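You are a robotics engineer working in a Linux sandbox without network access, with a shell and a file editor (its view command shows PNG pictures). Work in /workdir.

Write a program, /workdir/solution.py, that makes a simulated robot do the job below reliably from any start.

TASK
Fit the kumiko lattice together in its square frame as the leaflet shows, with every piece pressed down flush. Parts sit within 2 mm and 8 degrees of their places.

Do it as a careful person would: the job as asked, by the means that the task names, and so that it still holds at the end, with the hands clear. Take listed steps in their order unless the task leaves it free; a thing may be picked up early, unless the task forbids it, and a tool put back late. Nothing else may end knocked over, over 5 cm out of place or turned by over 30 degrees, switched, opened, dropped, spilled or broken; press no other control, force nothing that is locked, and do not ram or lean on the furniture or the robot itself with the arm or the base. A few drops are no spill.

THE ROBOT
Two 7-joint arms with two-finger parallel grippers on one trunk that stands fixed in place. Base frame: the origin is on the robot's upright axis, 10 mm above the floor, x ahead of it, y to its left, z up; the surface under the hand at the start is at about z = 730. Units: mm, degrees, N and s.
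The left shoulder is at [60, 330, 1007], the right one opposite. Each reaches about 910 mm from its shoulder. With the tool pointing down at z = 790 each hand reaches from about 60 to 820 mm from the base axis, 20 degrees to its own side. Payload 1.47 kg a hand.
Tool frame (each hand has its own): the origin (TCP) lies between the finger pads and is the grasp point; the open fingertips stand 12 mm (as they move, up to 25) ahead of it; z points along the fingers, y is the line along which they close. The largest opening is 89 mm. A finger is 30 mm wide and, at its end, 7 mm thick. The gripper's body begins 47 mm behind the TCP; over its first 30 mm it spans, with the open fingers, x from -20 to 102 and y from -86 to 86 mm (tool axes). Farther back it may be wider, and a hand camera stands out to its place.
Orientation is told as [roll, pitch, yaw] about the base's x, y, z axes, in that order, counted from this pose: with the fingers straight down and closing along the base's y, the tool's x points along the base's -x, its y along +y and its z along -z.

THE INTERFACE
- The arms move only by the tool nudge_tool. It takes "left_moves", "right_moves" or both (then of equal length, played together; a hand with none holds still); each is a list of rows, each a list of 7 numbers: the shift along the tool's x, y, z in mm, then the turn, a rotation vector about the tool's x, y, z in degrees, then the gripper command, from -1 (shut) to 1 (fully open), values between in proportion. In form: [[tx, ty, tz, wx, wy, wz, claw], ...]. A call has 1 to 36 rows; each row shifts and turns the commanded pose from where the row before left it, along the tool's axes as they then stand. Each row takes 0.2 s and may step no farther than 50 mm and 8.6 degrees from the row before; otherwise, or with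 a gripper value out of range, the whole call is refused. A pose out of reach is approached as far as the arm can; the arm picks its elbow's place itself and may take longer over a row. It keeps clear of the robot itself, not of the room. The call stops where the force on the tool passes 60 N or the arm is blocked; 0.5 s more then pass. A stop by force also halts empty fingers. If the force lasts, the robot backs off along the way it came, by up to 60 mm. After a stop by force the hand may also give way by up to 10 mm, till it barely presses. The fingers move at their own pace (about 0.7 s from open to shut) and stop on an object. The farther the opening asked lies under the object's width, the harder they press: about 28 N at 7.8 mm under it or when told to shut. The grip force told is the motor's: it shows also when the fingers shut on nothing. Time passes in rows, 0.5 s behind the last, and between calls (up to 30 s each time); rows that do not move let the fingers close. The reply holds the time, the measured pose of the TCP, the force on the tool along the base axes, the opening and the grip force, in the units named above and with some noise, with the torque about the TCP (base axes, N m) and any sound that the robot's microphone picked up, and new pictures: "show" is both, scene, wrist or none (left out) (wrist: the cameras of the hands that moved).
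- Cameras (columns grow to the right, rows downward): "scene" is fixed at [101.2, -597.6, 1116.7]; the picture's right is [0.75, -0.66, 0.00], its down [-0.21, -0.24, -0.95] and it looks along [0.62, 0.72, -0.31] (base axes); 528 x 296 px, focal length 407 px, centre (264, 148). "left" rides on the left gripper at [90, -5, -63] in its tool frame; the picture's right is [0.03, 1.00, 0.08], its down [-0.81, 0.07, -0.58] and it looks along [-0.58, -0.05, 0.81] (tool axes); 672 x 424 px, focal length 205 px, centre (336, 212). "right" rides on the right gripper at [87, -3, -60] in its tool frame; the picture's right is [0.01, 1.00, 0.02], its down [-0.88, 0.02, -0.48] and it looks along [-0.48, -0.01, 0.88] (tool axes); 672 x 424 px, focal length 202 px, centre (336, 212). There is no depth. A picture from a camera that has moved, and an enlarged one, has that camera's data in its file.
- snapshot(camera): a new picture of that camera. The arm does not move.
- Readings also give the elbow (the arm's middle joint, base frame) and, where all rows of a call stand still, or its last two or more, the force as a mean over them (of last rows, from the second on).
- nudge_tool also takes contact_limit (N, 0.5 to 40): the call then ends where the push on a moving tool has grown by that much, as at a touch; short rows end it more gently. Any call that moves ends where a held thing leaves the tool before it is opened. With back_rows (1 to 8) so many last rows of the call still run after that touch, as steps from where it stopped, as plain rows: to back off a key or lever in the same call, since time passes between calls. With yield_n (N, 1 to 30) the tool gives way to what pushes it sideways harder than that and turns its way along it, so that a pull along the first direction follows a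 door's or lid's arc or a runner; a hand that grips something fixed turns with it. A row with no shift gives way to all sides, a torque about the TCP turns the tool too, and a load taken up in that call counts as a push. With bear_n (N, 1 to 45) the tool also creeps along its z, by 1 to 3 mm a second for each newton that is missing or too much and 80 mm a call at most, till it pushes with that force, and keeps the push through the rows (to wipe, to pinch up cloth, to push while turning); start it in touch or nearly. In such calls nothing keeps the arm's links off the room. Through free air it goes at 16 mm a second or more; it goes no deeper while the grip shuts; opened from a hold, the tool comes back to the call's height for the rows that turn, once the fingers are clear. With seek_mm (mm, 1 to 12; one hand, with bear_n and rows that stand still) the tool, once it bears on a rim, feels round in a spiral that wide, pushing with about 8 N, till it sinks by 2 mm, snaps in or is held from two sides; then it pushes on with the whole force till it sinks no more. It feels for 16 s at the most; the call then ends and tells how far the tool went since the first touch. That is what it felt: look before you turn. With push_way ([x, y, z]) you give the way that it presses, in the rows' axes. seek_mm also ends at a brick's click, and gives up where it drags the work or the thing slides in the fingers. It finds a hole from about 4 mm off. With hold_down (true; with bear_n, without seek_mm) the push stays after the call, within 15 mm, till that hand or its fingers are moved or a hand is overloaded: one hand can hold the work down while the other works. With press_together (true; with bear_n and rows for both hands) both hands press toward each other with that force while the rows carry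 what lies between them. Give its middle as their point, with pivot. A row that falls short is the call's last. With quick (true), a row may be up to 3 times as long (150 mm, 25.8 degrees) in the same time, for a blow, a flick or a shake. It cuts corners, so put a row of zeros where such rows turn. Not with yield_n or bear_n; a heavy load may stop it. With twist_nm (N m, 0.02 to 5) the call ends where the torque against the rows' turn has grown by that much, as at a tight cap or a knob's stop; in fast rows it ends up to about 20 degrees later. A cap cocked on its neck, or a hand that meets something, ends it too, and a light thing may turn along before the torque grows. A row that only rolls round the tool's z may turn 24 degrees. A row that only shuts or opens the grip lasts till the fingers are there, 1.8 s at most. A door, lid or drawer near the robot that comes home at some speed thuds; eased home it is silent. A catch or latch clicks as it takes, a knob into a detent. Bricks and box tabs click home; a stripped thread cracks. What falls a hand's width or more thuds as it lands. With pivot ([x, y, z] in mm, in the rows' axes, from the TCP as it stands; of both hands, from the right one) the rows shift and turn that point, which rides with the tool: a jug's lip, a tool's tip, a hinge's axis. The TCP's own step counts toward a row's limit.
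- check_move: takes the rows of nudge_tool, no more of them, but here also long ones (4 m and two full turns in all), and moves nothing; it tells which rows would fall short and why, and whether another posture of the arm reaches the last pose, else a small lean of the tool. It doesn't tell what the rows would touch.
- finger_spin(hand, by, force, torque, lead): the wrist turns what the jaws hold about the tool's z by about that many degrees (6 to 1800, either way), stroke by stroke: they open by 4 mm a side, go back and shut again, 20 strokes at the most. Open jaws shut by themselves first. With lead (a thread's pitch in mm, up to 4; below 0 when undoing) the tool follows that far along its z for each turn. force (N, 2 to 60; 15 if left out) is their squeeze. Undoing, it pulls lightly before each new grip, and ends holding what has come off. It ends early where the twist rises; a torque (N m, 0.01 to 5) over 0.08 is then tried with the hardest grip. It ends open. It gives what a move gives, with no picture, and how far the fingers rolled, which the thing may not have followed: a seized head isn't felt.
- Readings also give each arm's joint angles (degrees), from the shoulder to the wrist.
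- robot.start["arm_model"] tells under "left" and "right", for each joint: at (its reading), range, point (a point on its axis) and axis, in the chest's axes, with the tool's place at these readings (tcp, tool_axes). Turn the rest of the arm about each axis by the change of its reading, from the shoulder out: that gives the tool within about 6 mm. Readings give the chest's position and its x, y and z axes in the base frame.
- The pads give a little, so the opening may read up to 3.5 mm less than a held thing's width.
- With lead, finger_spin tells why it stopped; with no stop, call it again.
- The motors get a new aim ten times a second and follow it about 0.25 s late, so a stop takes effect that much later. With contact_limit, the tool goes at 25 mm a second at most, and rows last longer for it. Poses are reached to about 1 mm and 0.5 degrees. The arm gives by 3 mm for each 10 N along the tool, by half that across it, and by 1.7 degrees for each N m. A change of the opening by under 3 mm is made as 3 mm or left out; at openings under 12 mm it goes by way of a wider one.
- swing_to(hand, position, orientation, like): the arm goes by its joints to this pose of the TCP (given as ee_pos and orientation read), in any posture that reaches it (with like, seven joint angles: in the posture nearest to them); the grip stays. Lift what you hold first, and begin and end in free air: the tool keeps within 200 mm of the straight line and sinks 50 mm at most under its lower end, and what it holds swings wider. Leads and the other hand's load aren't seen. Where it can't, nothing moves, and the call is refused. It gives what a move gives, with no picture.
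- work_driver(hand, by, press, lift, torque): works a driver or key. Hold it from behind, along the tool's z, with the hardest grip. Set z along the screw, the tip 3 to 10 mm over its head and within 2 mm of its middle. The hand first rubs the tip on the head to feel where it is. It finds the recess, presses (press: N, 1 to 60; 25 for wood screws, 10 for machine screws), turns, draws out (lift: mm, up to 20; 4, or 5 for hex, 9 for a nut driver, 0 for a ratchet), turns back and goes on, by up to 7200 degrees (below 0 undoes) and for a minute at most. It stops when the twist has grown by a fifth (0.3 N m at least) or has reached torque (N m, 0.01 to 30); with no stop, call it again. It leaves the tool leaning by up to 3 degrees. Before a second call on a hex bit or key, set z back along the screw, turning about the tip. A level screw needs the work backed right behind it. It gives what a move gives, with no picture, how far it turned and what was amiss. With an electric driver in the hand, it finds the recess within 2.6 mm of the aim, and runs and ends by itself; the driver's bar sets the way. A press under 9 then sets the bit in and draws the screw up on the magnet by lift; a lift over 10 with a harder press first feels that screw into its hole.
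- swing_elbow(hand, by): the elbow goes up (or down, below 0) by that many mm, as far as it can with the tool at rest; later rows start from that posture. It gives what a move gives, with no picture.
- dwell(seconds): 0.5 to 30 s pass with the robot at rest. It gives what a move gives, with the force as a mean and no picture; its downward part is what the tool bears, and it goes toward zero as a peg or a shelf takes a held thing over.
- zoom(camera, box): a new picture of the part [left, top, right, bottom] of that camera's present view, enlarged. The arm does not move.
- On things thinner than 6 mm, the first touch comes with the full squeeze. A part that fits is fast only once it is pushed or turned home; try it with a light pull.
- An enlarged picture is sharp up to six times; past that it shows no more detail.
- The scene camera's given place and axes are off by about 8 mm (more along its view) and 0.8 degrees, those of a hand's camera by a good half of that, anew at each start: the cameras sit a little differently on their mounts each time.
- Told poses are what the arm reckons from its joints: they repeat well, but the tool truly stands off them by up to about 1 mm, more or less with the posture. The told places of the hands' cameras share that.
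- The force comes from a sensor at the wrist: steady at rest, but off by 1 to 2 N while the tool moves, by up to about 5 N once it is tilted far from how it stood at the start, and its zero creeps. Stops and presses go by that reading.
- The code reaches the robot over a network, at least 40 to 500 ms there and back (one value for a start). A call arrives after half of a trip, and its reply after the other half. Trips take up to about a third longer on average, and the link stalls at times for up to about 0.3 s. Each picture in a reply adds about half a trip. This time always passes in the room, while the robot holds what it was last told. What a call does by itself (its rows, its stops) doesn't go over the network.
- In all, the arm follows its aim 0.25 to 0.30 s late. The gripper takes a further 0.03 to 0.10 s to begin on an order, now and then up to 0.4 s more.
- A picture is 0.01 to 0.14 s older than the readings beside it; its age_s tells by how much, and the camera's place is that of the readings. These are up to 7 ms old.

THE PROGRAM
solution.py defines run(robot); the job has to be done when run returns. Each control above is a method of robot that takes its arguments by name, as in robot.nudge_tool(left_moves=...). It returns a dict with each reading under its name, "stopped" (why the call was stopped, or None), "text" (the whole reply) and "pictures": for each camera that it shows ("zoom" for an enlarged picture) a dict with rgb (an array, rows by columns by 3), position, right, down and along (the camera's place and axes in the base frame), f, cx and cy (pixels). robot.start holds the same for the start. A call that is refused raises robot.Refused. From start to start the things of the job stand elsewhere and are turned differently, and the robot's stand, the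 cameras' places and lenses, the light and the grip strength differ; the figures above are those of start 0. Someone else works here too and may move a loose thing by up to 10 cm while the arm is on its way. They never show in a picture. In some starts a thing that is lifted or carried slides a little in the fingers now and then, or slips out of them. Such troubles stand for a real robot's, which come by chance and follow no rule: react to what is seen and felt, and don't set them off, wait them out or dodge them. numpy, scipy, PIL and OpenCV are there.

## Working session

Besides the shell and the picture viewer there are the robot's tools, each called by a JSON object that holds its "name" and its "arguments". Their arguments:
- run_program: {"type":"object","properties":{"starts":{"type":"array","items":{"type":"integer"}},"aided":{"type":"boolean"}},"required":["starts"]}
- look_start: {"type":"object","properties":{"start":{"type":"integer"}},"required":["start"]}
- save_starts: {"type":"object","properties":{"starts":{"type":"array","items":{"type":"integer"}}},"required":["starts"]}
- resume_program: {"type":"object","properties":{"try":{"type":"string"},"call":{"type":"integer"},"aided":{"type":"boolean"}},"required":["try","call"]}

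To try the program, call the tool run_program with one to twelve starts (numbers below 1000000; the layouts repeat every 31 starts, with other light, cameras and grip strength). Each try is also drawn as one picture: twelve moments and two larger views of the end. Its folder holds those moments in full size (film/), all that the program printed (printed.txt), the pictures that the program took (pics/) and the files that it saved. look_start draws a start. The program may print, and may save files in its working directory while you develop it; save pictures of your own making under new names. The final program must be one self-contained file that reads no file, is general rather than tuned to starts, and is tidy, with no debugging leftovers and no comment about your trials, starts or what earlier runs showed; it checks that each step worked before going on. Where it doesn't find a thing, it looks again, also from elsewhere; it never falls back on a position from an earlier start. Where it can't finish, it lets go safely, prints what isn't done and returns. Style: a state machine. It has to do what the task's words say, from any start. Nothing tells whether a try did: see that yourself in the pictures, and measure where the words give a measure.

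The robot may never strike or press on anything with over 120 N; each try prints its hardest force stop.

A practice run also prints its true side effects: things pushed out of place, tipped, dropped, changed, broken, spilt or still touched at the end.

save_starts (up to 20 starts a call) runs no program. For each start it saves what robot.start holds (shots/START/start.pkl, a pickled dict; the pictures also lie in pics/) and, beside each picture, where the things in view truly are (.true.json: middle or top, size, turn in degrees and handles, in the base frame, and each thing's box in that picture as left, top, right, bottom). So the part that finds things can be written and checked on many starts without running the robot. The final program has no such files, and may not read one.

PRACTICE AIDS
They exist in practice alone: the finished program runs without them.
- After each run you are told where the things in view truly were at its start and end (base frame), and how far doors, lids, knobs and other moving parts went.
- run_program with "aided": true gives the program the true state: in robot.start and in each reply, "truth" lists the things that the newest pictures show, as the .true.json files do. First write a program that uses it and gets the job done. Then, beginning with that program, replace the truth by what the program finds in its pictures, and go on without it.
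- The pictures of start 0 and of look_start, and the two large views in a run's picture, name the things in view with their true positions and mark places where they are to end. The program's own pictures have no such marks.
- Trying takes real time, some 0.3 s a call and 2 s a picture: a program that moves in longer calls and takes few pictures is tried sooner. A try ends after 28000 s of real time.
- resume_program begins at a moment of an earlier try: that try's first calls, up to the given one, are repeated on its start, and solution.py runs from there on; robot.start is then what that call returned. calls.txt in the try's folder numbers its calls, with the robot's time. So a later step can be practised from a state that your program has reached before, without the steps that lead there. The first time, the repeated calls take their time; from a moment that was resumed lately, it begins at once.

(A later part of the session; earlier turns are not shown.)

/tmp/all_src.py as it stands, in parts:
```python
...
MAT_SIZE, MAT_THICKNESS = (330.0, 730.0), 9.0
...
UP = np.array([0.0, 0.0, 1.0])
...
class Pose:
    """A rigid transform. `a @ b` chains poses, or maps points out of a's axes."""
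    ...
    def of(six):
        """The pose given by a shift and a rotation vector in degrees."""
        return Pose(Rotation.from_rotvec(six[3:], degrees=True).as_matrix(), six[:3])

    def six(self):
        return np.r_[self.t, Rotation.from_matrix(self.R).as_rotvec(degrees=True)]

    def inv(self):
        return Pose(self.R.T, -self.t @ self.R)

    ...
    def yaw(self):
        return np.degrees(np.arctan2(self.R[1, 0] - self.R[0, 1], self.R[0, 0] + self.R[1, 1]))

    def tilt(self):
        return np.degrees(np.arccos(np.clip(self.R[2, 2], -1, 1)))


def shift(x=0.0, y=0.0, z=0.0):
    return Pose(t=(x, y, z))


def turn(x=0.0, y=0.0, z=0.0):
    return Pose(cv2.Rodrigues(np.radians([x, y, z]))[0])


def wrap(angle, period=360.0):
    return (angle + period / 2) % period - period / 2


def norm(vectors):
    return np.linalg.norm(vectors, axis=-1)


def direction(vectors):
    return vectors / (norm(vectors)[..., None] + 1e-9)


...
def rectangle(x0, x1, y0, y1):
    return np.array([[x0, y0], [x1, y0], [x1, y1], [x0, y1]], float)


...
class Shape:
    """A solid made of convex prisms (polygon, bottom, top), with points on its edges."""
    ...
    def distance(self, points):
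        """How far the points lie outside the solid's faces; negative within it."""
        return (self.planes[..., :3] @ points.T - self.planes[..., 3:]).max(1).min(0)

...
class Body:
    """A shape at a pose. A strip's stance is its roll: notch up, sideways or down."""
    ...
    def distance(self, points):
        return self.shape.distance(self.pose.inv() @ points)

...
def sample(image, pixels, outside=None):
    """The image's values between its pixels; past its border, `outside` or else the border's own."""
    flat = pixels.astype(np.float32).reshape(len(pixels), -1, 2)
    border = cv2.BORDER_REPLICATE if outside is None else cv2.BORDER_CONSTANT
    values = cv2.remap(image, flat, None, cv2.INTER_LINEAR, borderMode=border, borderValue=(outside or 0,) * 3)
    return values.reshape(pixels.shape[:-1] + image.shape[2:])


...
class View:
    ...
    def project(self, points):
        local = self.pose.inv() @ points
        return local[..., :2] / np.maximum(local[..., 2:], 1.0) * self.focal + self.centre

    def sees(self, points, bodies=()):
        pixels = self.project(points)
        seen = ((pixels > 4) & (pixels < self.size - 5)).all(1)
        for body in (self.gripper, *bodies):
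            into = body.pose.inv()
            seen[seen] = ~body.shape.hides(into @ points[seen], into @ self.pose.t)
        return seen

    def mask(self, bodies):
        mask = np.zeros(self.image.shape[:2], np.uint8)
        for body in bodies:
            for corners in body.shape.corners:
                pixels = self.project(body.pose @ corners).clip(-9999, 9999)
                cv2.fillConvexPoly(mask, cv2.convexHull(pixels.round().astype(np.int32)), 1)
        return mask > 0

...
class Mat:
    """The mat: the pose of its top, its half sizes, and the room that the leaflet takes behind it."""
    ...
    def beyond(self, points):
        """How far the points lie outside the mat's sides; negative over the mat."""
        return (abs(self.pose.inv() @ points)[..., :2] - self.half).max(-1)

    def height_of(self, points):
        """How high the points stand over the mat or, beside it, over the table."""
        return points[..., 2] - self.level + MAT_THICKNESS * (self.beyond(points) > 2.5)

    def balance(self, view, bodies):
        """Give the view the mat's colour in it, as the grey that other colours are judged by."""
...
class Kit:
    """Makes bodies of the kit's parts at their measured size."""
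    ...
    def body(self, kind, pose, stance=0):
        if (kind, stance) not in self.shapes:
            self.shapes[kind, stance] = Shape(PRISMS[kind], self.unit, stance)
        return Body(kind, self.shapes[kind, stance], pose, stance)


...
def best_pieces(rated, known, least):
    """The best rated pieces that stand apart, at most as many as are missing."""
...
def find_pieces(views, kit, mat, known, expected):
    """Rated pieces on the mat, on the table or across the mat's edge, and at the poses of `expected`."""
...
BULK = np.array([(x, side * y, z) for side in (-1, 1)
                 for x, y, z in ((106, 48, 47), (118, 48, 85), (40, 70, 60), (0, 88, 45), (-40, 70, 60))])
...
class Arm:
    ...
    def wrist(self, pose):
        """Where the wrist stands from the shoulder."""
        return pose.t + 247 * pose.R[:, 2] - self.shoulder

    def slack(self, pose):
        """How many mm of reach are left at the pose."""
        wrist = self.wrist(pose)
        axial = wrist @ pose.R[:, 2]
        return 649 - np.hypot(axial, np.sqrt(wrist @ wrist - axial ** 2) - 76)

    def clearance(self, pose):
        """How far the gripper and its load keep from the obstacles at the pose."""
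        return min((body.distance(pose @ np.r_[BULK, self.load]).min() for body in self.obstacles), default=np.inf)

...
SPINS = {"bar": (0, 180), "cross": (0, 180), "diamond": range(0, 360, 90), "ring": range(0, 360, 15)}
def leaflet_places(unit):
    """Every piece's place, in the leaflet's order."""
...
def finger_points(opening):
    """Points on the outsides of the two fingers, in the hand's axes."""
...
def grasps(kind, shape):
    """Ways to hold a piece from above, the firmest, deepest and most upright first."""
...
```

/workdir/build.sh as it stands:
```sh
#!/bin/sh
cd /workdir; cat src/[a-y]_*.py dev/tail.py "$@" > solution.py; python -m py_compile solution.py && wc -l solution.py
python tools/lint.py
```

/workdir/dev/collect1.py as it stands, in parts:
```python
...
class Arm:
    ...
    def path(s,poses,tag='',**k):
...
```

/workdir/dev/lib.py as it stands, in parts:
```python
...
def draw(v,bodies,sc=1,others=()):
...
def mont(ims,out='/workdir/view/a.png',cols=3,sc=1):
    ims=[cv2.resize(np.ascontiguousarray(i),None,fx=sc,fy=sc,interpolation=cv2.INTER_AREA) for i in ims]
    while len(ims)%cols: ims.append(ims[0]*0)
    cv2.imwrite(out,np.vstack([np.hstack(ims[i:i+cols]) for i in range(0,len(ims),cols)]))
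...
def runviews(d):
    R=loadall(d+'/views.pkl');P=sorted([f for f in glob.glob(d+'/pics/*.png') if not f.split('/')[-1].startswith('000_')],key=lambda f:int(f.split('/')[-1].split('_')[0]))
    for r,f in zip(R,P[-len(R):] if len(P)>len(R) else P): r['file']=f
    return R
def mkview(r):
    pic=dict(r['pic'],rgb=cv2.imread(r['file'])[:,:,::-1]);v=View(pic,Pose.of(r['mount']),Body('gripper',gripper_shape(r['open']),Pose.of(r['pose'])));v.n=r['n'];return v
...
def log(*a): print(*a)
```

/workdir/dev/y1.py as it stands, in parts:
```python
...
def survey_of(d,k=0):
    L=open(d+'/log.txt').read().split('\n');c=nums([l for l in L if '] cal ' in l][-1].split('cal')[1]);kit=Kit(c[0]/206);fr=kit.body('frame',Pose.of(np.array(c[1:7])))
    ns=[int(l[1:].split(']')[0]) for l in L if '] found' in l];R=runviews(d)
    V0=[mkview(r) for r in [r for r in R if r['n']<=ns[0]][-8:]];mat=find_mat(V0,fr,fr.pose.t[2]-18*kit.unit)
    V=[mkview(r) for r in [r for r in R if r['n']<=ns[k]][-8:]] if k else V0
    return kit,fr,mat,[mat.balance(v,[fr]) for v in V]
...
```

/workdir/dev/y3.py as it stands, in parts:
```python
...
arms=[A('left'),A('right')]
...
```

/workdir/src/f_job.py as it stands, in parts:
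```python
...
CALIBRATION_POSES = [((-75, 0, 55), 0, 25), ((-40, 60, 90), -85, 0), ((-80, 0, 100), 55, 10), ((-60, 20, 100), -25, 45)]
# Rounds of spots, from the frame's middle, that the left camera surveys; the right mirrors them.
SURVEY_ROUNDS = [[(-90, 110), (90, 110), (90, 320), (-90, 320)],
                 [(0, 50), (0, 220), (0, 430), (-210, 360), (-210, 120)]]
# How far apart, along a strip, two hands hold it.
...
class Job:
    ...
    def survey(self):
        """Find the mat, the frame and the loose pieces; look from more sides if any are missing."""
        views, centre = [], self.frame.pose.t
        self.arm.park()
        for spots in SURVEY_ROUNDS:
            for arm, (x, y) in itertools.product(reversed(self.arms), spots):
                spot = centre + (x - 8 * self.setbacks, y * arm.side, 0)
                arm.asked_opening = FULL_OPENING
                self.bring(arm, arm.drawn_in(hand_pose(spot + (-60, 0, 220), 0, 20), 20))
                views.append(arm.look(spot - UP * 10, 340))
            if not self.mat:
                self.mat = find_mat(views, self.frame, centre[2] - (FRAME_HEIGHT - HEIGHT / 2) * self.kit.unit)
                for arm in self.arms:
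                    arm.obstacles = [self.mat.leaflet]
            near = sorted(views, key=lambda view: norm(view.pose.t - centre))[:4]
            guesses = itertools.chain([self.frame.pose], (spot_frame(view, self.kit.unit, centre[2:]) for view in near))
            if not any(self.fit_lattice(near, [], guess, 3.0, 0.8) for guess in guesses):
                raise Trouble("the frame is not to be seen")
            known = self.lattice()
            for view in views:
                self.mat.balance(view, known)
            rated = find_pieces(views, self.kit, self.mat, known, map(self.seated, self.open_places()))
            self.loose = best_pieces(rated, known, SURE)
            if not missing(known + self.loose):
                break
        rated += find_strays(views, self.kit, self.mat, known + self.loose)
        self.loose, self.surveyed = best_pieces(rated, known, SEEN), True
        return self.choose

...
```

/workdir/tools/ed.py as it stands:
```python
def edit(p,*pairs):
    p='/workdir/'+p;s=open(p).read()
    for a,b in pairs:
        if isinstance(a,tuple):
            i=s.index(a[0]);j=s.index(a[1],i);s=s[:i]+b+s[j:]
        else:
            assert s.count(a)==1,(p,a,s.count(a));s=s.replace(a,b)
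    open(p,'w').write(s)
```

```bash
cd /workdir && python3 - <<'EOF'
import sys; sys.path.insert(0,'tools')
from ed import edit
edit('src/f_job.py',
("""# Rounds of spots, from the frame's middle, that the left camera surveys; the right mirrors them.""",
 """# Rounds of spots that the left camera surveys; the right mirrors them.
# They count from the mat's middle or, till the mat has been found, from the frame's."""),
("[(0, 50), (0, 220), (0, 430), (-210, 360), (-210, 120)]]","[(0, 50), (0, 220), (180, 310), (0, 430), (-210, 360), (-210, 120)]]"),
("""        for spots in SURVEY_ROUNDS:
            for arm, (x, y) in itertools.product(reversed(self.arms), spots):
                spot = centre + (x - 8 * self.setbacks, y * arm.side, 0)
""","""        for spots in SURVEY_ROUNDS:
            middle = np.r_[(self.mat or self.frame).pose.t[:2], centre[2]]
            for arm, (x, y) in itertools.product(reversed(self.arms), spots):
                spot = middle + (x - 8 * self.setbacks, y * arm.side, 0)
"""))
EOF
./build.sh; cat tools/ev.py | head -50; cat dev/fin.py
```

```text
1856 solution.py
LINT ok
#!/usr/bin/env python
# ev.py BATCH : one line per start: events, extremes
import sys,re,glob
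for d in sorted(glob.glob(f'/workdir/runs/{sys.argv[1]}*')):
    v=[];p=[];i=[];w=0;h=[];ev=[];t=0;F=0
    for l in open(d+'/log.txt'):
        m=re.match(r'\[(\d+)\] (.*)',l)
        if not m: continue
        n,s=m.groups();f=[float(x) for x in re.findall(r'-?\d+\.?\d*(?:e[-+]?\d+)?',s)]
        if s.startswith('RES seen'): v.append(f[0])
        elif s.startswith('RES press'): p.append(f[0])
        elif s.startswith('RES inspect'): i.append((f[6],sum(x*x for x in f[:3])**.5))
        elif s.startswith('RES wiggle') and f[0]>1.7: ev.append(f'w{f[0]}@{n}')
        elif s.startswith('held vs') and (f[0]**2+f[2]**2)**.5>2.5: ev.append(f'slid{f[2]:.0f}@{n}')
        elif s.startswith('STATE') and s.split()[1] in ('shove','set_down','hand_over'): ev.append(f'{s.split()[1]}@{n}')
        elif s.startswith('found'): ev.append(f'found{f[0]:.0f}')
        elif s.startswith('NOTE review'): ev.append('rev%.2f'%f[0])
        elif s.startswith(('TROUBLE','NOTE')): ev.append('{%s %s}'%(n,s[:80]))
        elif ' t ' in s and ' F [' in s: t=float(s.split(' t ')[1].split()[0]);F=max(F,sum(float(x)**2 for x in s.split(' F [')[1].split(']')[0].split(','))**.5)
    last=open(d+'/printed.txt').read().strip().split('\n')[-1][:60]
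    print(d.split('start')[1],f'[{n}] {t:.0f}s F{F:.0f}','v%.2f'%min(v,default=9),'p%.1f..%.1f'%(min(p,default=0),max(p,default=0)),'i%.2f/%.1f'%(min([x[0] for x in i],default=9),max([x[1] for x in i],default=0)),' '.join(ev),'=>',last)
# fin.py BATCH : top view of the finished lattice + the leaflet (scene camera), per start
from y1 import *
ims=[];lf=[]
D=sorted(glob.glob(f'/workdir/runs/{sys.argv[1]}*'))
for d in D:
    F=loadall(d+'/fits.pkl')[-1];v=mkview(runviews(d)[-1]);p=Pose.of(F['after'][0][2]);u=F['unit']
    P=p@Grid((-115*u,-115*u),(115*u,115*u),230*u/220).at_height(8*u)[:220,:220]
    im=np.ascontiguousarray((255*np.nan_to_num(v.colours_at(P))**(1/2.2)).astype(np.uint8)[::-1,::-1,::-1]);cv2.putText(im,d.split('start')[1],(3,14),0,.5,(0,255,255),2)
    f=sorted(glob.glob(d+'/film/*.png'))[-1];s=cv2.imread(f);h,w=s.shape[:2]
    s=cv2.resize(s[int(.25*h):int(.75*h),int(.5*w):int(.5*w+.62*h)],(220,180),interpolation=cv2.INTER_CUBIC)
    ims.append(np.vstack([im,s]))
mont(ims,cols=min(6,len(ims)))
```

{"name": "run_program", "arguments": {"starts": [21]}}

```text
start 21: the program ran to its end; ended at 1346 s after 648 calls; force stops 0; side effects: none; picture: runs/031_start21/film.png
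truly, at the start (base frame, mm): lattice frame middle [624.0, 33.0, 753.0], turned 82.0 degrees; long bar middle [719.0, 161.0, 748.0], turned -179.0 degrees; long bar middle [707.0, 217.0, 748.0], turned -7.0 degrees; long bar middle [722.0, 239.0, 748.0], turned -8.0 degrees; long bar middle [704.0, 292.0, 748.0], turned -20.0 degrees; cross piece middle [713.0, -134.0, 748.0], turned -25.0 degrees; cross piece middle [713.0, -197.0, 748.0], turned 28.0 degrees; cross piece middle [789.0, -225.0, 748.0], turned -97.0 degrees; cross piece middle [742.0, -253.0, 748.0], turned -45.0 degrees; cross piece middle [610.0, -99.0, 748.0], turned 2.0 degrees; cross piece middle [576.0, -159.0, 748.0], turned -166.0 degrees; cross piece middle [597.0, -199.0, 748.0], turned 177.0 degrees; cross piece middle [585.0, -225.0, 748.0], turned -177.0 degrees; green diamond middle [545.0, 238.0, 748.0], turned -15.0 degrees; green diamond middle [684.0, 393.0, 748.0], turned -112.0 degrees; green diamond middle [739.0, 345.0, 748.0], turned 166.0 degrees
truly, at the end (base frame, mm): lattice frame middle [624.0, 33.0, 753.0], turned 82.0 degrees; long bar middle [655.0, 29.0, 758.0], turned -98.0 degrees; long bar middle [594.0, 38.0, 758.0], turned -98.0 degrees; long bar middle [629.0, 64.0, 758.0], turned -8.0 degrees; long bar middle [620.0, 3.0, 758.0], turned -8.0 degrees; cross piece middle [695.0, 85.0, 758.0], turned 37.0 degrees; cross piece middle [572.0, 104.0, 758.0], turned -54.0 degrees; cross piece middle [554.0, -19.0, 758.0], turned -143.0 degrees; cross piece middle [676.0, -37.0, 758.0], turned -53.0 degrees; cross piece middle [554.0, -19.0, 758.0], turned 127.0 degrees; cross piece middle [695.0, 85.0, 758.0], turned 127.0 degrees; cross piece middle [572.0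, 104.0, 758.0], turned -143.0 degrees; cross piece middle [677.0, -37.0, 758.0], turned -144.0 degrees; green diamond middle [686.0, 25.0, 758.0], turned 82.0 degrees; green diamond middle [563.0, 43.0, 758.0], turned -8.0 degrees; green diamond middle [634.0, 95.0, 758.0], turned 82.0 degrees
Setback in choose: there is no way to take a piece for the right diamond
Setback in choose: there is no way to take a piece for the right diamond
Setback in choose: there is no way to take a piece for the right diamond
Setback in choose: there is no way to take a piece for the right diamond
Setback in choose: there is no way to take a piece for the right diamond
Setback in choose: there is no way to take a piece for the right diamond
Setback in choose: there is no way to take a piece for the right diamond
Not done: right diamond, ring.
```

```bash
cd /workdir && python3 tools/ev.py 031; cat dev/y1.py; cat dev/lib.py; cat dev/z12.py
```

```text
21 [648] 1346s F12 v0.58 p-1.3..0.4 i0.81/1.4 found16 found17 slid2@123 w2.0@126 {485 TROUBLE there is no way to take a piece for the right diamond} found2 {508 TROUBLE there is no way to take a piece for the right diamond} found2 {530 TROUBLE there is no way to take a piece for the right diamond} found2 {552 TROUBLE there is no way to take a piece for the right diamond} found2 {574 TROUBLE there is no way to take a piece for the right diamond} found2 {596 TROUBLE there is no way to take a piece for the right diamond} found1 found2 {646 TROUBLE there is no way to take a piece for the right diamond} => Not done: right diamond, ring.
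# survey dataset from the 014 runs: all rated candidates with features
from lay import *
import re
def nums(t): return [float(x) for x in re.findall(r'-?\d+\.?\d*(?:e[-+]?\d+)?',t)]
def survey_of(d,k=0):
    L=open(d+'/log.txt').read().split('\n');c=nums([l for l in L if '] cal ' in l][-1].split('cal')[1]);kit=Kit(c[0]/206);fr=kit.body('frame',Pose.of(np.array(c[1:7])))
    ns=[int(l[1:].split(']')[0]) for l in L if '] found' in l];R=runviews(d)
    V0=[mkview(r) for r in [r for r in R if r['n']<=ns[0]][-8:]];mat=find_mat(V0,fr,fr.pose.t[2]-18*kit.unit)
    V=[mkview(r) for r in [r for r in R if r['n']<=ns[k]][-8:]] if k else V0
    return kit,fr,mat,[mat.balance(v,[fr]) for v in V]
if __name__=='__main__':
  for s in map(int,sys.argv[1:]):
    d=f'/workdir/runs/014_start{s}';kit,fr,mat,V=survey_of(d);REJ.clear();t=time.time();P=find_pieces(V,kit,mat,[fr])
    pickle.dump((kit.unit,fr.pose.six(),mat.pose.six(),mat.half,[[(b.kind,b.stance,b.pose.six(),b.info) for b in X] for X in (P,REJ)]),open(d+'/sv.pkl','wb'))
    print(s,'%.0fs'%(time.time()-t),[(b.kind[0],b.stance,round(float(b.info),2),(mat.pose.inv()@b.pose.t).round().astype(int).tolist()[:2],int(mat.beyond(b.pose.t)),int(b.pose.yaw()-mat.pose.yaw())) for b in REJ[:3]])
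import os;os.environ["OMP_NUM_THREADS"]=os.environ["OPENBLAS_NUM_THREADS"]="1"
import glob,pickle,time,sys,json
src=''.join(open(f).read() for f in sorted(glob.glob('/workdir/src/[a-y]_*.py')))
open('/tmp/all_src.py','w').write(src)
exec(compile(src,'/tmp/all_src.py','exec'))
np.set_printoptions(precision=2,suppress=True,linewidth=200)
def rgb8(v): return (255*v.image**(1/2.2)).clip(0,255).astype(np.uint8)[:,:,::-1].copy()
def draw(v,bodies,sc=1,others=()):
    im=cv2.resize(rgb8(v),None,fx=sc,fy=sc,interpolation=cv2.INTER_CUBIC)
    m=cv2.resize(v.mask([v.gripper]).astype(np.uint8),None,fx=sc,fy=sc)
    cv2.drawContours(im,cv2.findContours(m,cv2.RETR_LIST,cv2.CHAIN_APPROX_SIMPLE)[0],-1,(255,128,0),1)
    for b in bodies:
        p=visible_edges(v,b,[*bodies,*others])[0]
        if len(p):
            for q in (v.project(p)+.5)*sc-.5: cv2.circle(im,tuple((q*16).astype(int)),10,(255,255,0),-1,cv2.LINE_AA,4)
    return im[::-1,::-1]
def mont(ims,out='/workdir/view/a.png',cols=3,sc=1):
    ims=[cv2.resize(np.ascontiguousarray(i),None,fx=sc,fy=sc,interpolation=cv2.INTER_AREA) for i in ims]
    while len(ims)%cols: ims.append(ims[0]*0)
    cv2.imwrite(out,np.vstack([np.hstack(ims[i:i+cols]) for i in range(0,len(ims),cols)]))
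def recview(r,mount=Pose()): return View(r['pic'],mount,Body('gripper',gripper_shape(r['open']),Pose(r['R'],r['p'])))
KN={'long bar':'bar','cross piece':'cross','green diamond':'diamond'}
def truth_bodies(T,u):
    out=[]
    for x in T[1:]:
        k=KN.get(x['name'],'ring' if 'ring' in x['name'] else None)
        if k is None: continue
        st=180 if x['tilt']>90 and k in('bar','cross') else 0
        out.append(Body(k,Shape(PRISMS[k],u,st),shift(*x['centre'])@turn(z=x['yaw']),st))
    return out
def loadall(f):
    out=[]
    with open(f,'rb') as h:
        while True:
            try: out.append(pickle.load(h))
            except Exception: return out
def runviews(d):
    R=loadall(d+'/views.pkl');P=sorted([f for f in glob.glob(d+'/pics/*.png') if not f.split('/')[-1].startswith('000_')],key=lambda f:int(f.split('/')[-1].split('_')[0]))
    for r,f in zip(R,P[-len(R):] if len(P)>len(R) else P): r['file']=f
    return R
def mkview(r):
    pic=dict(r['pic'],rgb=cv2.imread(r['file'])[:,:,::-1]);v=View(pic,Pose.of(r['mount']),Body('gripper',gripper_shape(r['open']),Pose.of(r['pose'])));v.n=r['n'];return v
NS=[]
def log(*a): print(*a)
from y1 import *
run,n,nd,k=sys.argv[1],*map(int,sys.argv[2:5])
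d='/workdir/runs/'+run;kit,fr,mat,_=survey_of(d);R=runviews(d)
V=[mkview(r) for r in [r for r in R if r['n']<=n][-k:]]
known=[fr]+[kit.body(p.kind,fr.pose@p.pose,p.stance) for p in leaflet_places(kit.unit)[:nd]]
for v in V: mat.balance(v,known)
C=find_pieces(V,kit,mat,known,[]);L=best_pieces(C,known,.25)
for r,b in sorted(C,key=lambda c:c[0]):
    if b in L[-2:]: print('%.2f'%r,b.kind,b.stance,b.pose.six(),mat.beyond(b.pose.t))
b=L[-1];W=sorted([v for v in V if v.sees(b.pose@b.shape.top_edges[:,0],known).mean()>.5],key=lambda v:-direction(v.pose.t-b.pose.t)[2])[:4];print(len(W))
mont([draw(v,[b],1,known) for v in W[:2]],cols=2)
```

```bash
cd /workdir/dev && cat lay.py; cat y3.py | head -60; cat > k1.py <<'EOF'
from y1 import *
d='/workdir/runs/031_start21';kit,fr,mat,_=survey_of(d);R=runviews(d)
V=[mkview(r) for r in [r for r in R if r['n']<=508][-8:]]
known=[fr]+[kit.body(p.kind,fr.pose@p.pose,p.stance) for p in leaflet_places(kit.unit)[:15]]
for v in V: mat.balance(v,known)
C=find_pieces(V,kit,mat,known,[]);L=best_pieces(C,known,.25)
print(kit.unit,mat.pose.six(),mat.half)
for r,b in sorted(C,key=lambda c:c[0]):
    if b in L: print('%.2f'%r,b.kind,b.stance,b.pose.six(),mat.beyond(b.pose.t),mat.pose.inv()@b.pose.t)
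b=[b for b in L if b.kind=='diamond'][0];W=sorted([v for v in V if v.sees(b.pose@b.shape.top_edges[:,0],known).mean()>.5],key=lambda v:-direction(v.pose.t-b.pose.t)[2])[:4];print(len(W))
mont([draw(v,[b,mat.leaflet],1.3,known)[::-1,::-1] for v in W[:2]+[mkview(R[0]),mkview(R[4])]],cols=2)
pickle.dump((kit.unit,fr.pose.six(),mat.pose.six(),mat.half,b.pose.six()),open('k1.pkl','wb'))
EOF
python3 k1.py
```

```text
# offline layouts from the saved truths (first 16 things) + mat from the survey dataset
from lib import *
def layout(s,rng=None):
    T={}
    for c in ('scene','left','right'):
        for x in json.load(open(f'/workdir/shots/{s}/pics/000_{c}.true.json'))['things']: T[tuple(x['centre'])]=x
    T=list(T.values());F=[x for x in T if 'frame' in x['name']][0];u=F['size'][0]/206;kit=Kit(u)
    level=F['foot_top_z'][0]
    fr=kit.body('frame',shift(*F['centre'][:2],level+18*u)@turn(z=wrap(F['yaw'],90)))
    d=f'/workdir/runs/010_start{124+s%31}';u0,f0,_=pickle.load(open(d+'/cal.pkl','rb'));mp,half,P=pickle.load(open(d+'/found.pkl','rb'))
    mp=np.array(mp);mp[2]=level;mp[:2]+=fr.pose.t[:2]-f0[:2];mat=Mat(Pose.of(mp),half);loose=[]
    for x in T:
        k=KN.get(x['name'],'ring' if 'ring' in x['name'] else None)
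        if k:
            st=180 if x['tilt']>135 and k in STRIPS else 90 if 45<x['tilt']<135 else 0
            z=level+8*u if abs(x['foot_top_z'][0]-level)<2 else x['centre'][2]
            loose.append(kit.body(k,shift(*x['centre'][:2],z)@turn(z=x['yaw']),st));loose[-1].tilt=x['tilt']
    return kit,mat,fr,loose
def top(bodies,mat=None,label='',sc=.55,extra=()):
    im=np.full((int(480*sc),int(1100*sc),3),255,np.uint8);P=lambda p:((np.c_[550-p[:,1],900-p[:,0]])*sc*16).astype(np.int32)
    if mat: cv2.polylines(im,[P(mat.pose@np.c_[rectangle(-mat.half[0],mat.half[0],-mat.half[1],mat.half[1]),np.zeros(4)])],True,(150,150,150),1,cv2.LINE_AA,4)
    for b in bodies: cv2.fillConvexPoly(im,P(b.outline()),{'frame':(90,90,120),'diamond':(0,160,0),'ring':(0,0,200)}.get(b.kind,{0:(0,140,255),180:(200,80,0),90:(255,0,255)}[b.stance]),cv2.LINE_AA,4)
    cv2.putText(im,label,(5,18),0,.6,(0,0,0),1);return im
if __name__=='__main__':
    ims=[]
    for s in map(int,sys.argv[1:]):
        kit,mat,fr,loose=layout(s);ims.append(top([fr]+loose,mat,f'{s} n={len(loose)} u={kit.unit:.2f}',.36))
        print(s,[(b.kind,b.tilt) for b in loose if 2<b.tilt<178],end=' ')
    mont(ims,cols=4)
# planner coverage on (jittered) layouts: y3.py seed0 seed1
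from lay import *
class A(Arm):
    def __init__(s,n): s.name=n;s.load=np.zeros((0,3));s.side=1 if n=='left' else -1;s.shoulder=np.array([60.,330*s.side,1007])
arms=[A('left'),A('right')]
def desc(p):
    if isinstance(p,Shove): return 'SHOVE %s%d %s w%s t%d c%.1f'%(p.piece.kind[0],p.piece.stance,p.arm.name[0].upper(),p.way[:2].round(),p.hand.tilt(),p.cost)
    g=p.grasp;ro=norm(((p.piece.pose@turn(z=p.pick.spin)@g.hand).inv()@p.pick.hand).six()[3:]);return '%s l%d d%d m%d%s c%.1f'%(p.arm.name[0].upper(),round(g.hand.tilt()),g.depth,g.middle[0],' r%.0f'%ro if ro>1 else '',p.cost)
def scene(seed):
    d=f'/workdir/runs/010_start{124+seed%12}';u,fr,mo=pickle.load(open(d+'/cal.pkl','rb'));kit=Kit(u);fr=kit.body('frame',Pose.of(fr))
    mp,half,P=pickle.load(open(d+'/found.pkl','rb'));mat=Mat(Pose.of(mp),half);loose=[kit.body(k,Pose.of(p),st) for k,st,p in P]
    rng=np.random.default_rng(seed)
    for b in loose*2 if seed>=12 else []:
        if b.pose.tilt()>3: continue
        for _ in range(6):
            old=b.pose;b.pose=old.shifted([*rng.normal(0,10,2),0])@turn(z=rng.normal(0,2.5 if b.kind=='bar' else 8))
            if all(gap(b.outline(),o.outline())>1.5 for o in [fr]+loose if o is not b) and (mat.beyond(b.pose.t)<-6 if mat.beyond(old.t)<0 else mat.beyond(b.pose@b.shape.vertices).min()>1): break
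            b.pose=old
    return kit,mat,fr,loose
if __name__=='__main__':
 for seed in range(int(sys.argv[1]),int(sys.argv[2])):
    kit,mat,fr,loose=scene(seed);lat=[fr];home=fr.pose.t;out=[];t=time.time()
    for a in arms: a.obstacles=[mat.leaflet]
    for place in leaflet_places(kit.unit):
        c=[p for p in loose if (p.kind,p.stance)==(place.kind,place.stance)];goal=fr.pose@place.pose;o=[];show=False
        for _ in range(4):
            p=Planner(arms,mat,home,lat,loose,[]).next_move(c,goal)
            if not p: break
            show|=p.cost>5
            if isinstance(p,Shove):
                for b in lat if p.piece is fr else [p.piece]: b.pose=b.pose.shifted(p.way*(1-SHOVE_RUN_UP/norm(p.way)))
                goal=fr.pose@place.pose;o.append(desc(p));p=None;continue
            ds=desc(p);w=(p.target.t-p.piece.pose.t)[:2].round();p.piece.pose=p.target
            if norm(p.target.t-goal.t)<1: o.append(ds);break
            o.append(('NUDGE %s '%w if p.then=='nudge' else 'RELAY ')+ds);p=None;show=True
        q=p.piece if p else c[0]
        if not p: o.append('FAIL');show=True;cv2.imwrite(f'/tmp/fail{seed}.png',top(lat[:1]+loose,mat,f'{seed} {place.name}'));q.pose=goal
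        if show: out.append(''.join(w[0] for w in place.name.split())+': '+' > '.join(o))
        loose.remove(q);lat.append(q)
    print(seed,'%.0fs'%(time.time()-t),' | '.join(out),flush=True)
1.032988619481302 [681.99  26.85 739.66   0.     0.    -7.  ] [169. 370.]
0.60 ring 0 [ 612.59 -355.    745.14   13.25   -1.41    0.06] 17.46251315844313 [ -22.34 -387.46    5.48]
0.60 diamond 0 [905.56 248.39 743.48   5.87   8.41  57.1 ] 25.90194585994982 [194.9  247.14   3.83]
2
```

View /workdir/view/a.png

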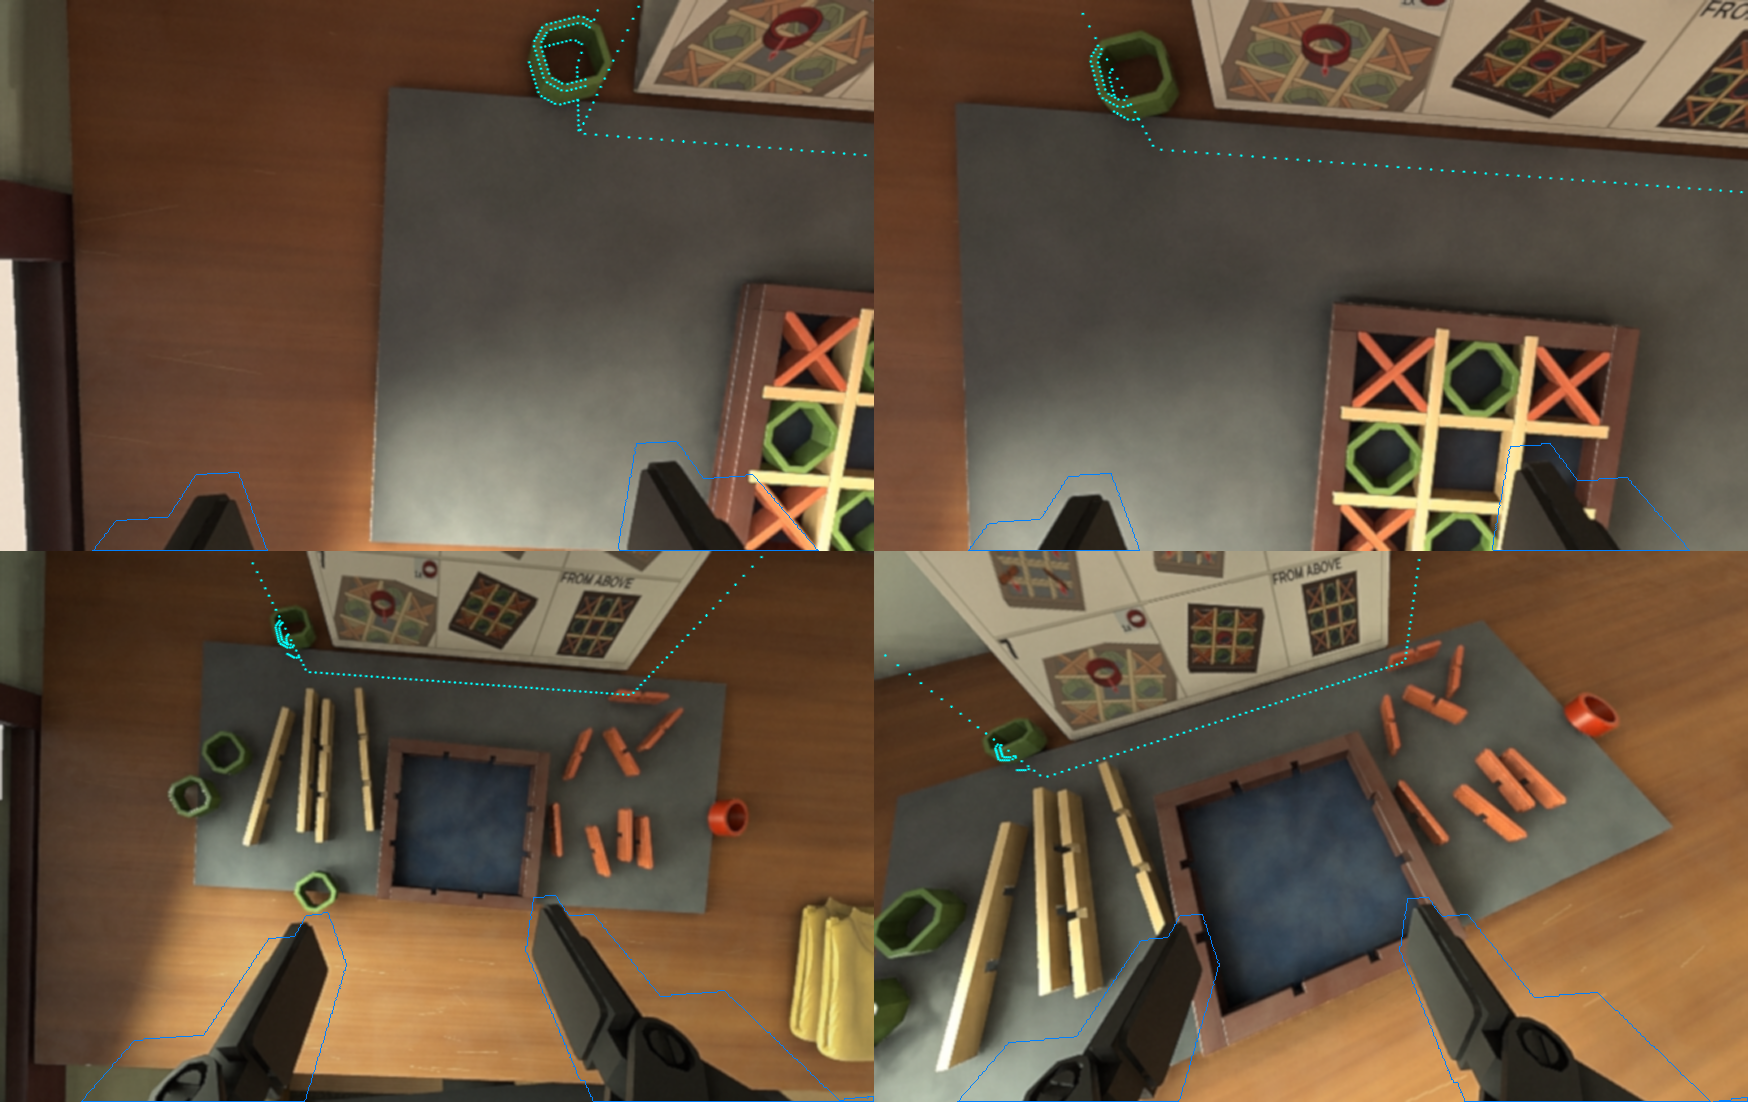

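```bash
cd /workdir/dev; cat > k2.py <<'EOF'
from y3 import *
u,f,m,h,b=pickle.load(open('k1.pkl','rb'));kit=Kit(u);fr=kit.body('frame',Pose.of(f));mat=Mat(Pose.of(m),h);b=kit.body('diamond',Pose.of(b))
true=Body('leaflet',Shape([(rectangle(0,60,-218,202),0,400)]),mat.pose@shift(h[0]+8,0,-9)@turn(y=28))
a=arms[0];out=[]
for g in grasps('diamond',b.shape):
  for spin in SPINS['diamond']:
    hand=b.pose@turn(z=spin)@g.hand
    w=a.wrist(hand);tw=wrap(hand.yaw()-np.degrees(np.arctan2(w[1],w[0])))
    if a.slack(hand)>-15:
        a.obstacles=[mat.leaflet];c1=a.clearance(hand);a.obstacles=[true];c2=a.clearance(hand)
        out.append((round(a.slack(hand)),'yaw %d tilt %d'%(hand.yaw(),hand.tilt()),'lean %d d %.0f m %.0f c %.1f'%(round(g.hand.tilt()),g.depth,norm(g.middle[:2]),g.cost),'floor %.0f'%((hand@BULK)[:,2].min()-mat.level),'clr %.0f %.0f'%(c1,c2),'fing %.0f'%true.distance((hand@finger_points(g.width+9)).reshape(-1,3)).min(),'gr %.1f'%mat.height_of(hand@finger_points(g.width+2)).min()))
for o in sorted(out)[::-1][:40]: print(*o)
EOF
python3 k2.py
```

```text
22 yaw 10 tilt 40 lean 50 d 14 m 11 c 8.8 floor 44 clr -23 11 fing -1 gr 2.4
14 yaw 10 tilt 40 lean 50 d 9 m 9 c 9.5 floor 47 clr -18 5 fing -2 gr 11.0
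14 yaw 10 tilt 40 lean 50 d 14 m 8 c 3.7 floor 43 clr -19 5 fing -2 gr 6.0
14 yaw 10 tilt 40 lean 50 d 11 m 9 c 6.3 floor 45 clr -18 5 fing -2 gr 9.0
10 yaw 10 tilt 40 lean 50 d 9 m 6 c 8.9 floor 47 clr -22 7 fing -1 gr 11.1
10 yaw 10 tilt 40 lean 50 d 14 m 5 c 3.3 floor 42 clr -23 7 fing -1 gr 6.2
10 yaw 10 tilt 40 lean 50 d 11 m 5 c 5.9 floor 45 clr -23 7 fing -1 gr 9.1
5 yaw 11 tilt 33 lean 43 d 14 m 11 c 9.3 floor 53 clr -30 7 fing -1 gr 2.7
5 yaw 10 tilt 40 lean 50 d 9 m 1 c 8.7 floor 46 clr -27 8 fing -1 gr 10.3
5 yaw 10 tilt 40 lean 50 d 14 m 1 c 3.0 floor 41 clr -28 8 fing -1 gr 5.4
5 yaw 10 tilt 40 lean 50 d 11 m 1 c 5.6 floor 44 clr -27 8 fing -1 gr 8.3
2 yaw -30 tilt 41 lean 50 d 14 m 4 c 6.6 floor 40 clr -9 38 fing 7 gr 2.3
0 yaw 10 tilt 40 lean 50 d 9 m 4 c 8.9 floor 45 clr -29 10 fing -3 gr 9.5
0 yaw 10 tilt 40 lean 50 d 14 m 3 c 3.1 floor 40 clr -28 10 fing -5 gr 4.6
0 yaw 10 tilt 40 lean 50 d 11 m 4 c 5.7 floor 43 clr -28 10 fing -4 gr 7.5
-2 yaw 11 tilt 33 lean 43 d 14 m 8 c 3.5 floor 51 clr -23 10 fing -2 gr 6.7
-2 yaw -30 tilt 41 lean 50 d 9 m 4 c 9.5 floor 44 clr -12 35 fing 5 gr 10.2
-2 yaw -30 tilt 41 lean 50 d 14 m 2 c 3.6 floor 39 clr -13 34 fing 5 gr 5.3
-2 yaw -30 tilt 41 lean 50 d 11 m 3 c 6.2 floor 42 clr -13 35 fing 5 gr 8.2
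-3 yaw 11 tilt 33 lean 43 d 9 m 9 c 9.3 floor 56 clr -24 10 fing -2 gr 11.7
-3 yaw 11 tilt 33 lean 43 d 11 m 8 c 6.1 floor 54 clr -24 10 fing -2 gr 9.7
-6 yaw -30 tilt 41 lean 50 d 9 m 0 c 8.8 floor 43 clr -17 31 fing 3 gr 9.5
-6 yaw -30 tilt 41 lean 50 d 14 m 0 c 3.2 floor 38 clr -18 30 fing 3 gr 4.5
-6 yaw -30 tilt 41 lean 50 d 11 m 0 c 5.7 floor 41 clr -17 31 fing 3 gr 7.5
-7 yaw 11 tilt 33 lean 43 d 9 m 6 c 8.8 floor 55 clr -24 12 fing -1 gr 11.4
-7 yaw 11 tilt 33 lean 43 d 14 m 5 c 3.1 floor 50 clr -25 11 fing -1 gr 6.4
-7 yaw 11 tilt 33 lean 43 d 11 m 5 c 5.6 floor 53 clr -25 11 fing -1 gr 9.4
-10 yaw -30 tilt 41 lean 50 d 14 m 2 c 3.4 floor 37 clr -22 25 fing 1 gr 3.7
-10 yaw -30 tilt 41 lean 50 d 11 m 2 c 6.0 floor 40 clr -22 26 fing 1 gr 6.7
-11 yaw -30 tilt 41 lean 50 d 9 m 3 c 9.2 floor 42 clr -21 27 fing 1 gr 8.7
-12 yaw 11 tilt 33 lean 43 d 9 m 1 c 8.6 floor 55 clr -29 8 fing -3 gr 10.6
-12 yaw 11 tilt 33 lean 43 d 14 m 0 c 2.9 floor 50 clr -30 8 fing -4 gr 5.6
-12 yaw 11 tilt 33 lean 43 d 11 m 0 c 5.4 floor 53 clr -30 8 fing -3 gr 8.6
-14 yaw -31 tilt 34 lean 43 d 14 m 4 c 6.7 floor 48 clr -23 24 fing 6 gr 2.6
```

```bash
cd /workdir/dev && ls ../runs | grep -v '^00\|^01[0-3]' | tr '\n' ' '; grep -l leaflet *.py; cat > k3.py <<'EOF'
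# cache: mat + calibration views of every logged run
from y1 import *
out={}
for d in sorted(glob.glob('/workdir/runs/0*')):
    if int(d.split('/')[-1][:3]) not in (14,17,18,19,20,21,22,26,31): continue
    try:
        kit,fr,mat,V=survey_of(d)
    except Exception as e: print(d,e);continue
    R=runviews(d);M={r['hand']:r['mount'] for r in R};n0=V[0].n
    C=[dict(r,mount=M[r['hand']]) for r in R if r['n']<n0][-9:]
    out[d.split('/')[-1]]=(kit.unit,fr.pose.six(),mat.pose.six(),mat.half,C,[r for r in R if r['n']>=n0][:8])
pickle.dump(out,open('k3.pkl','wb'));print(len(out))
EOF
timeout 570 python3 k3.py
```

```text
014_start155 014_start156 014_start157 014_start158 014_start159 014_start160 014_start161 014_start162 014_start163 014_start164 014_start165 014_start166 017_start193 017_start196 017_start197 018_start220 018_start224 018_start227 019_start217 019_start222 019_start223 019_start225 019_start226 019_start251 020_start249 020_start250 020_start252 020_start254 021_start248 021_start253 021_start256 021_start259 022_start12 022_start13 022_start14 022_start15 022_start16 022_start17 023_start253 024_start253 025_start43 025_start44 025_start45 025_start46 025_start47 025_start48 026_start43 026_start45 026_start46 026_start47 027_start45 028_start18 029_start19 029_start20 029_start21 029_start22 029_start23 029_start24 030_start21 031_start21 fin.py
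k1.py
k2.py
mkresume.py
resume.py
u8.py
y3.py
z1.py
z10.py
z11.py
z12.py
z2.py
z7.py
z9.py
43
```

```bash
cd /workdir/dev && cat u8.py; cat > k4.py <<'EOF'
from y1 import *
D=pickle.load(open('k3.pkl','rb'))
def find_leaflet(views, mat, free=False):
    foot = [(0, y, 0) for y in range(-195, 200, 26)]
    sides = [(0, side * 210, z) for side in (-1, 1) for z in range(10, 160, 15)]
    rim = np.array(foot + sides, float)
    inward = np.where(rim[:, 2:] > 0, -rim * (0, 1 / 210, 0), UP)
    def contrast(g, band):
        axes = Rotation.from_euler("ZY", g[:, 2:4], degrees=True).as_matrix().transpose(0, 2, 1)
        sc=(1+g[:,4]/210)[:,None,None]
        inner, outer = (mat.pose @ ((rim*sc + side * band * inward) @ axes + np.c_[g[:, :2], np.full(len(g), -MAT_THICKNESS)][:, None]) for side in (1, -1))
        t=0
        for v in views:
            blue=np.log(v.image[...,2]+0.004);blue[v.mask([v.gripper])]=np.nan
            t=t+np.nan_to_num(np.tanh(sample(blue,v.project(inner),np.nan)-sample(blue,v.project(outer),np.nan))).mean(1)
        return t
    random=np.random.default_rng(0);best=np.array([[mat.half[0],0,0,28,0]]*20)
    for reach in (1,.5,.25,.12,.06):
        g=best.repeat(60,0)+reach*random.normal(0,(16,12,3,5,6*free),(1200,5));c=contrast(g,2+8*reach)
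        best=g[np.argsort(-c)[:20]]
    return best[0],c.max()
if __name__=='__main__':
  ims=[]
  for k in sorted(D,key=lambda k:int(k.split('start')[1])%31):
    u,f,m,h,C,S=D[k];mat=Mat(Pose.of(m),h);V=[mkview(r) for r in C];t=time.time()
    g,c=find_leaflet(V,mat,True);t=time.time()-t;g2,c2=find_leaflet([mkview(r) for r in S],mat,True)
    print(int(k.split('start')[1])%31,k,(g-(h[0],0,0,0,0)).round(1),'%.2f'%c,'|',(g2-g).round(1),'%.2f %.1fs'%(c2,t))
EOF
python3 k4.py
```

```text
from lib import *
class A(Arm):
    def __init__(s,n): s.name=n;s.load=np.zeros((0,3));s.side=1 if n=='left' else -1;s.shoulder=np.array([60.,330*s.side,1007])
arms=[A('left'),A('right')]
def desc(p):
    g=p.grasp;ro=((p.piece.pose@turn(z=p.pick.spin)@g.hand).inv()@p.pick.hand).six()[3:]
    return '%s l%d d%d m%d%s c%.1f'%(p.arm.name[0].upper(),round(g.hand.tilt()),g.depth,g.middle[0],' r%d'%norm(ro) if norm(ro)>1 else '',p.cost)
for s in map(int,sys.argv[1:]):
    d=f'/workdir/runs/010_start{s}';u,fr,mo=pickle.load(open(d+'/cal.pkl','rb'));fr=Pose.of(fr);kit=Kit(u)
    mp,half,P=pickle.load(open(d+'/found.pkl','rb'));mat=Mat(Pose.of(mp),half)
    for a in arms: a.obstacles=[mat.leaflet]
    loose=[kit.body(k,Pose.of(p),st) for k,st,p in P];B=[kit.body('frame',fr)]+loose[:];pl=Planner(arms,mat,B);out=[];t=time.time()
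    for place in leaflet_places(u):
        c=[p for p in loose if (p.kind,p.stance)==(place.kind,place.stance)];goal=fr@place.pose;pre=''
        p=pl.direct(c,goal)
        if not p:
            p=pl.relay(c,goal)
            if p: pre='RELAY '+desc(p)+' > ';p.piece.pose=p.target;p=pl.direct(c,goal)
        if not p: out.append('FAIL '+place.name);c[0].pose=goal;loose.remove(c[0]);continue
        out.append(pre+desc(p));p.piece.pose=p.target;loose.remove(p.piece)
    print(s,'%.0fs'%(time.time()-t),' | '.join(out))
0 014_start155 [12.   0.3 -0.2 30.4  9.7] 3.14 | [-4.2  0.6  0.2 -6.3 -8. ] 2.04 0.1s
0 019_start217 [13.7 -1.   0.  29.7  6.4] 3.88 | [-4.1  1.   0.1 -2.8 -5.3] 2.09 0.1s
0 021_start248 [11.9  1.   0.  31.1  6.4] 3.83 | [-3.2  0.2  0.2 -4.2 -5.7] 2.06 0.1s
1 014_start156 [ 12.1 -15.9  -0.1  30.    5.7] 4.07 | [-2.7  0.3 -0.1 -2.9 -4.2] 1.92 0.1s
1 020_start249 [ 15.9 -15.3  -0.1  30.3   7.3] 3.68 | [-4.   1.5 -0.4 -5.8 -5.4] 1.87 0.1s
2 014_start157 [ 13.8 -12.9   0.1  29.5   4.9] 4.00 | [-2.4  0.8  0.2 -5.  -4.1] 1.71 0.1s
2 020_start250 [ 15.8 -13.1   0.2  29.1   4.5] 3.72 | [-2.8  1.  -0.  -3.  -3.2] 1.98 0.1s
3 014_start158 [10.  -2.3  0.4 29.8  7.3] 2.05 | [-4.8  0.6 -0.3 -4.4 -6.2] 1.42 0.1s
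3 018_start220 [11.1 -2.2  0.  29.9  8.4] 2.38 | [-6.7  1.5 -0.2 -8.6 -8.1] 1.42 0.1s
3 019_start251 [ 8.9 -2.   0.1 29.9  6.3] 2.70 | [-4.8  0.7 -0.2 -4.2 -6. ] 1.41 0.1s
4 014_start159 [ 7.  -0.6 -0.2 29.4  6.3] 3.19 | [-4.1  1.3  0.  -3.4 -5.4] 1.84 0.1s
4 020_start252 [ 6.3 -0.2 -0.2 29.7  6.6] 4.31 | [-4.   0.8 -0.1 -1.2 -5.8] 2.06 0.1s
5 014_start160 [22.6 19.8 -1.2 29.8  5.3] 3.75 | [-2.6 -1.   0.1 -4.6 -4.8] 1.85 0.1s
5 019_start222 [22.1 18.3 -0.5 30.3  6. ] 3.72 | [-2.8  1.5 -0.2 -5.4 -4.3] 1.80 0.1s
5 021_start253 [22.7 19.7 -0.4 28.5  4.7] 3.58 | [-3.   0.4 -0.4 -3.3 -3.9] 1.86 0.1s
6 014_start161 [ 9.  -3.7 -0.2 30.   7.4] 3.37 | [-4.7  2.3  0.  -5.  -6. ] 1.83 0.1s
6 019_start223 [ 8.5 -1.2  0.1 30.3  7.8] 3.20 | [-4.7  0.9  0.2 -5.  -7.4] 1.79 0.1s
6 020_start254 [10.2  0.3 -0.  29.3  8. ] 2.92 | [-5.4  0.1 -0.2 -4.2 -6.5] 1.72 0.1s
7 014_start162 [ 9.8  4.4 -0.4 29.9  7.8] 3.64 | [-5.2  0.4  0.2 -2.3 -6.4] 1.86 0.1s
7 017_start193 [ 6.7  3.6 -0.5 30.   6.5] 2.89 | [-3.4  0.7  0.3 -2.9 -5.7] 1.95 0.1s
7 018_start224 [ 6.1  6.  -0.6 29.8  6.1] 3.46 | [-3.  -0.1  0.4 -2.7 -6.2] 1.86 0.1s
8 014_start163 [ 12.7 -17.6  -0.   28.6   3.8] 3.77 | [-2.3  1.1 -0.1 -2.4 -2.8] 1.93 0.1s
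8 019_start225 [ 12.8 -17.1  -0.   30.6   5.8] 4.56 | [-2.5  1.1 -0.2 -3.9 -5.2] 2.07 0.1s
8 021_start256 [ 12.8 -14.9   0.4  31.5   7.2] 5.06 | [-2.6  2.   0.2 -5.1 -5.9] 2.03 0.1s
9 014_start164 [ 8.   1.3  0.3 29.3  7.3] 3.54 | [-5.   0.   0.  -2.7 -7. ] 1.88 0.1s
9 019_start226 [ 8.3  0.3  0.  29.6  7.4] 2.80 | [-5.1  0.6  0.  -2.6 -5.8] 1.68 0.1s
10 014_start165 [ 15.3 -17.4   0.1  29.1   4.3] 3.35 | [-3.2  0.5  0.3 -2.4 -2.9] 1.92 0.1s
10 017_start196 [ 14.7 -18.8   0.   28.7   4.9] 3.69 | [-2.6  1.3  0.3 -2.7 -3.4] 1.98 0.1s
10 018_start227 [ 14.3 -17.6  -0.1  29.    3.9] 4.33 | [-2.2 -0.6  0.5 -2.3 -2.7] 2.03 0.1s
11 014_start166 [ 15.6 -11.2   0.   29.6   5. ] 4.15 | [-3.3 -0.4  0.2 -3.8 -4. ] 2.00 0.1s
11 017_start197 [ 14.1 -12.1   0.   29.4   6.5] 4.29 | [-2.7  0.4  0.1 -5.  -5.6] 2.04 0.1s
11 021_start259 [ 15.2 -13.8   0.   29.5   5. ] 3.77 | [-2.2  1.3  0.3 -4.6 -4.2] 1.88 0.1s
12 022_start12 [ 6.2 -0.5  0.3 29.8  7.3] 2.95 | [-4.6  1.6  0.1 -1.4 -6.9] 1.70 0.1s
12 026_start43 [ 6.1  0.4  0.1 28.9  6.9] 3.15 | [-5.   1.5  0.3 -0.9 -7.1] 1.71 0.1s
13 022_start13 [14.7 -0.  -1.  30.6  5.5] 4.30 | [-2.4  1.4 -0.5 -3.8 -4. ] 2.12 0.1s
14 022_start14 [35.1 -8.2 -1.6 30.6  5.1] 3.78 | [-1.6  0.6 -0.4 -4.4 -4.1] 1.83 0.1s
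14 026_start45 [36.9 -7.9 -1.5 28.9  5. ] 3.38 | [-3.3  1.9 -0.3 -3.1 -3.6] 1.82 0.1s
15 022_start15 [ 6.6 -0.7  0.4 28.3  6.5] 3.72 | [-4.9  1.  -0.3 -1.4 -5.6] 1.94 0.1s
15 026_start46 [ 6.4 -1.8  0.3 29.9  7.9] 3.27 | [-4.8  1.4 -0.3 -3.7 -6.6] 1.82 0.1s
16 022_start16 [ 8.3  0.6  0.  28.2  5.3] 2.74 | [-3.3 -0.1  0.2 -1.6 -4.3] 1.82 0.1s
16 026_start47 [ 8.2 -1.6  0.2 29.6  5.6] 3.12 | [-3.5  1.1  0.  -3.2 -4.6] 1.96 0.1s
17 022_start17 [ 12.1 -14.1   0.1  30.    5.6] 3.28 | [-3.3  0.8 -0.2 -3.5 -5.7] 1.90 0.1s
21 031_start21 [ 16.8 -15.6   0.1  30.3   4.8] 3.17 | [-3.  -0.5 -0.1 -8.7 -4.1] 1.54 0.1s
```

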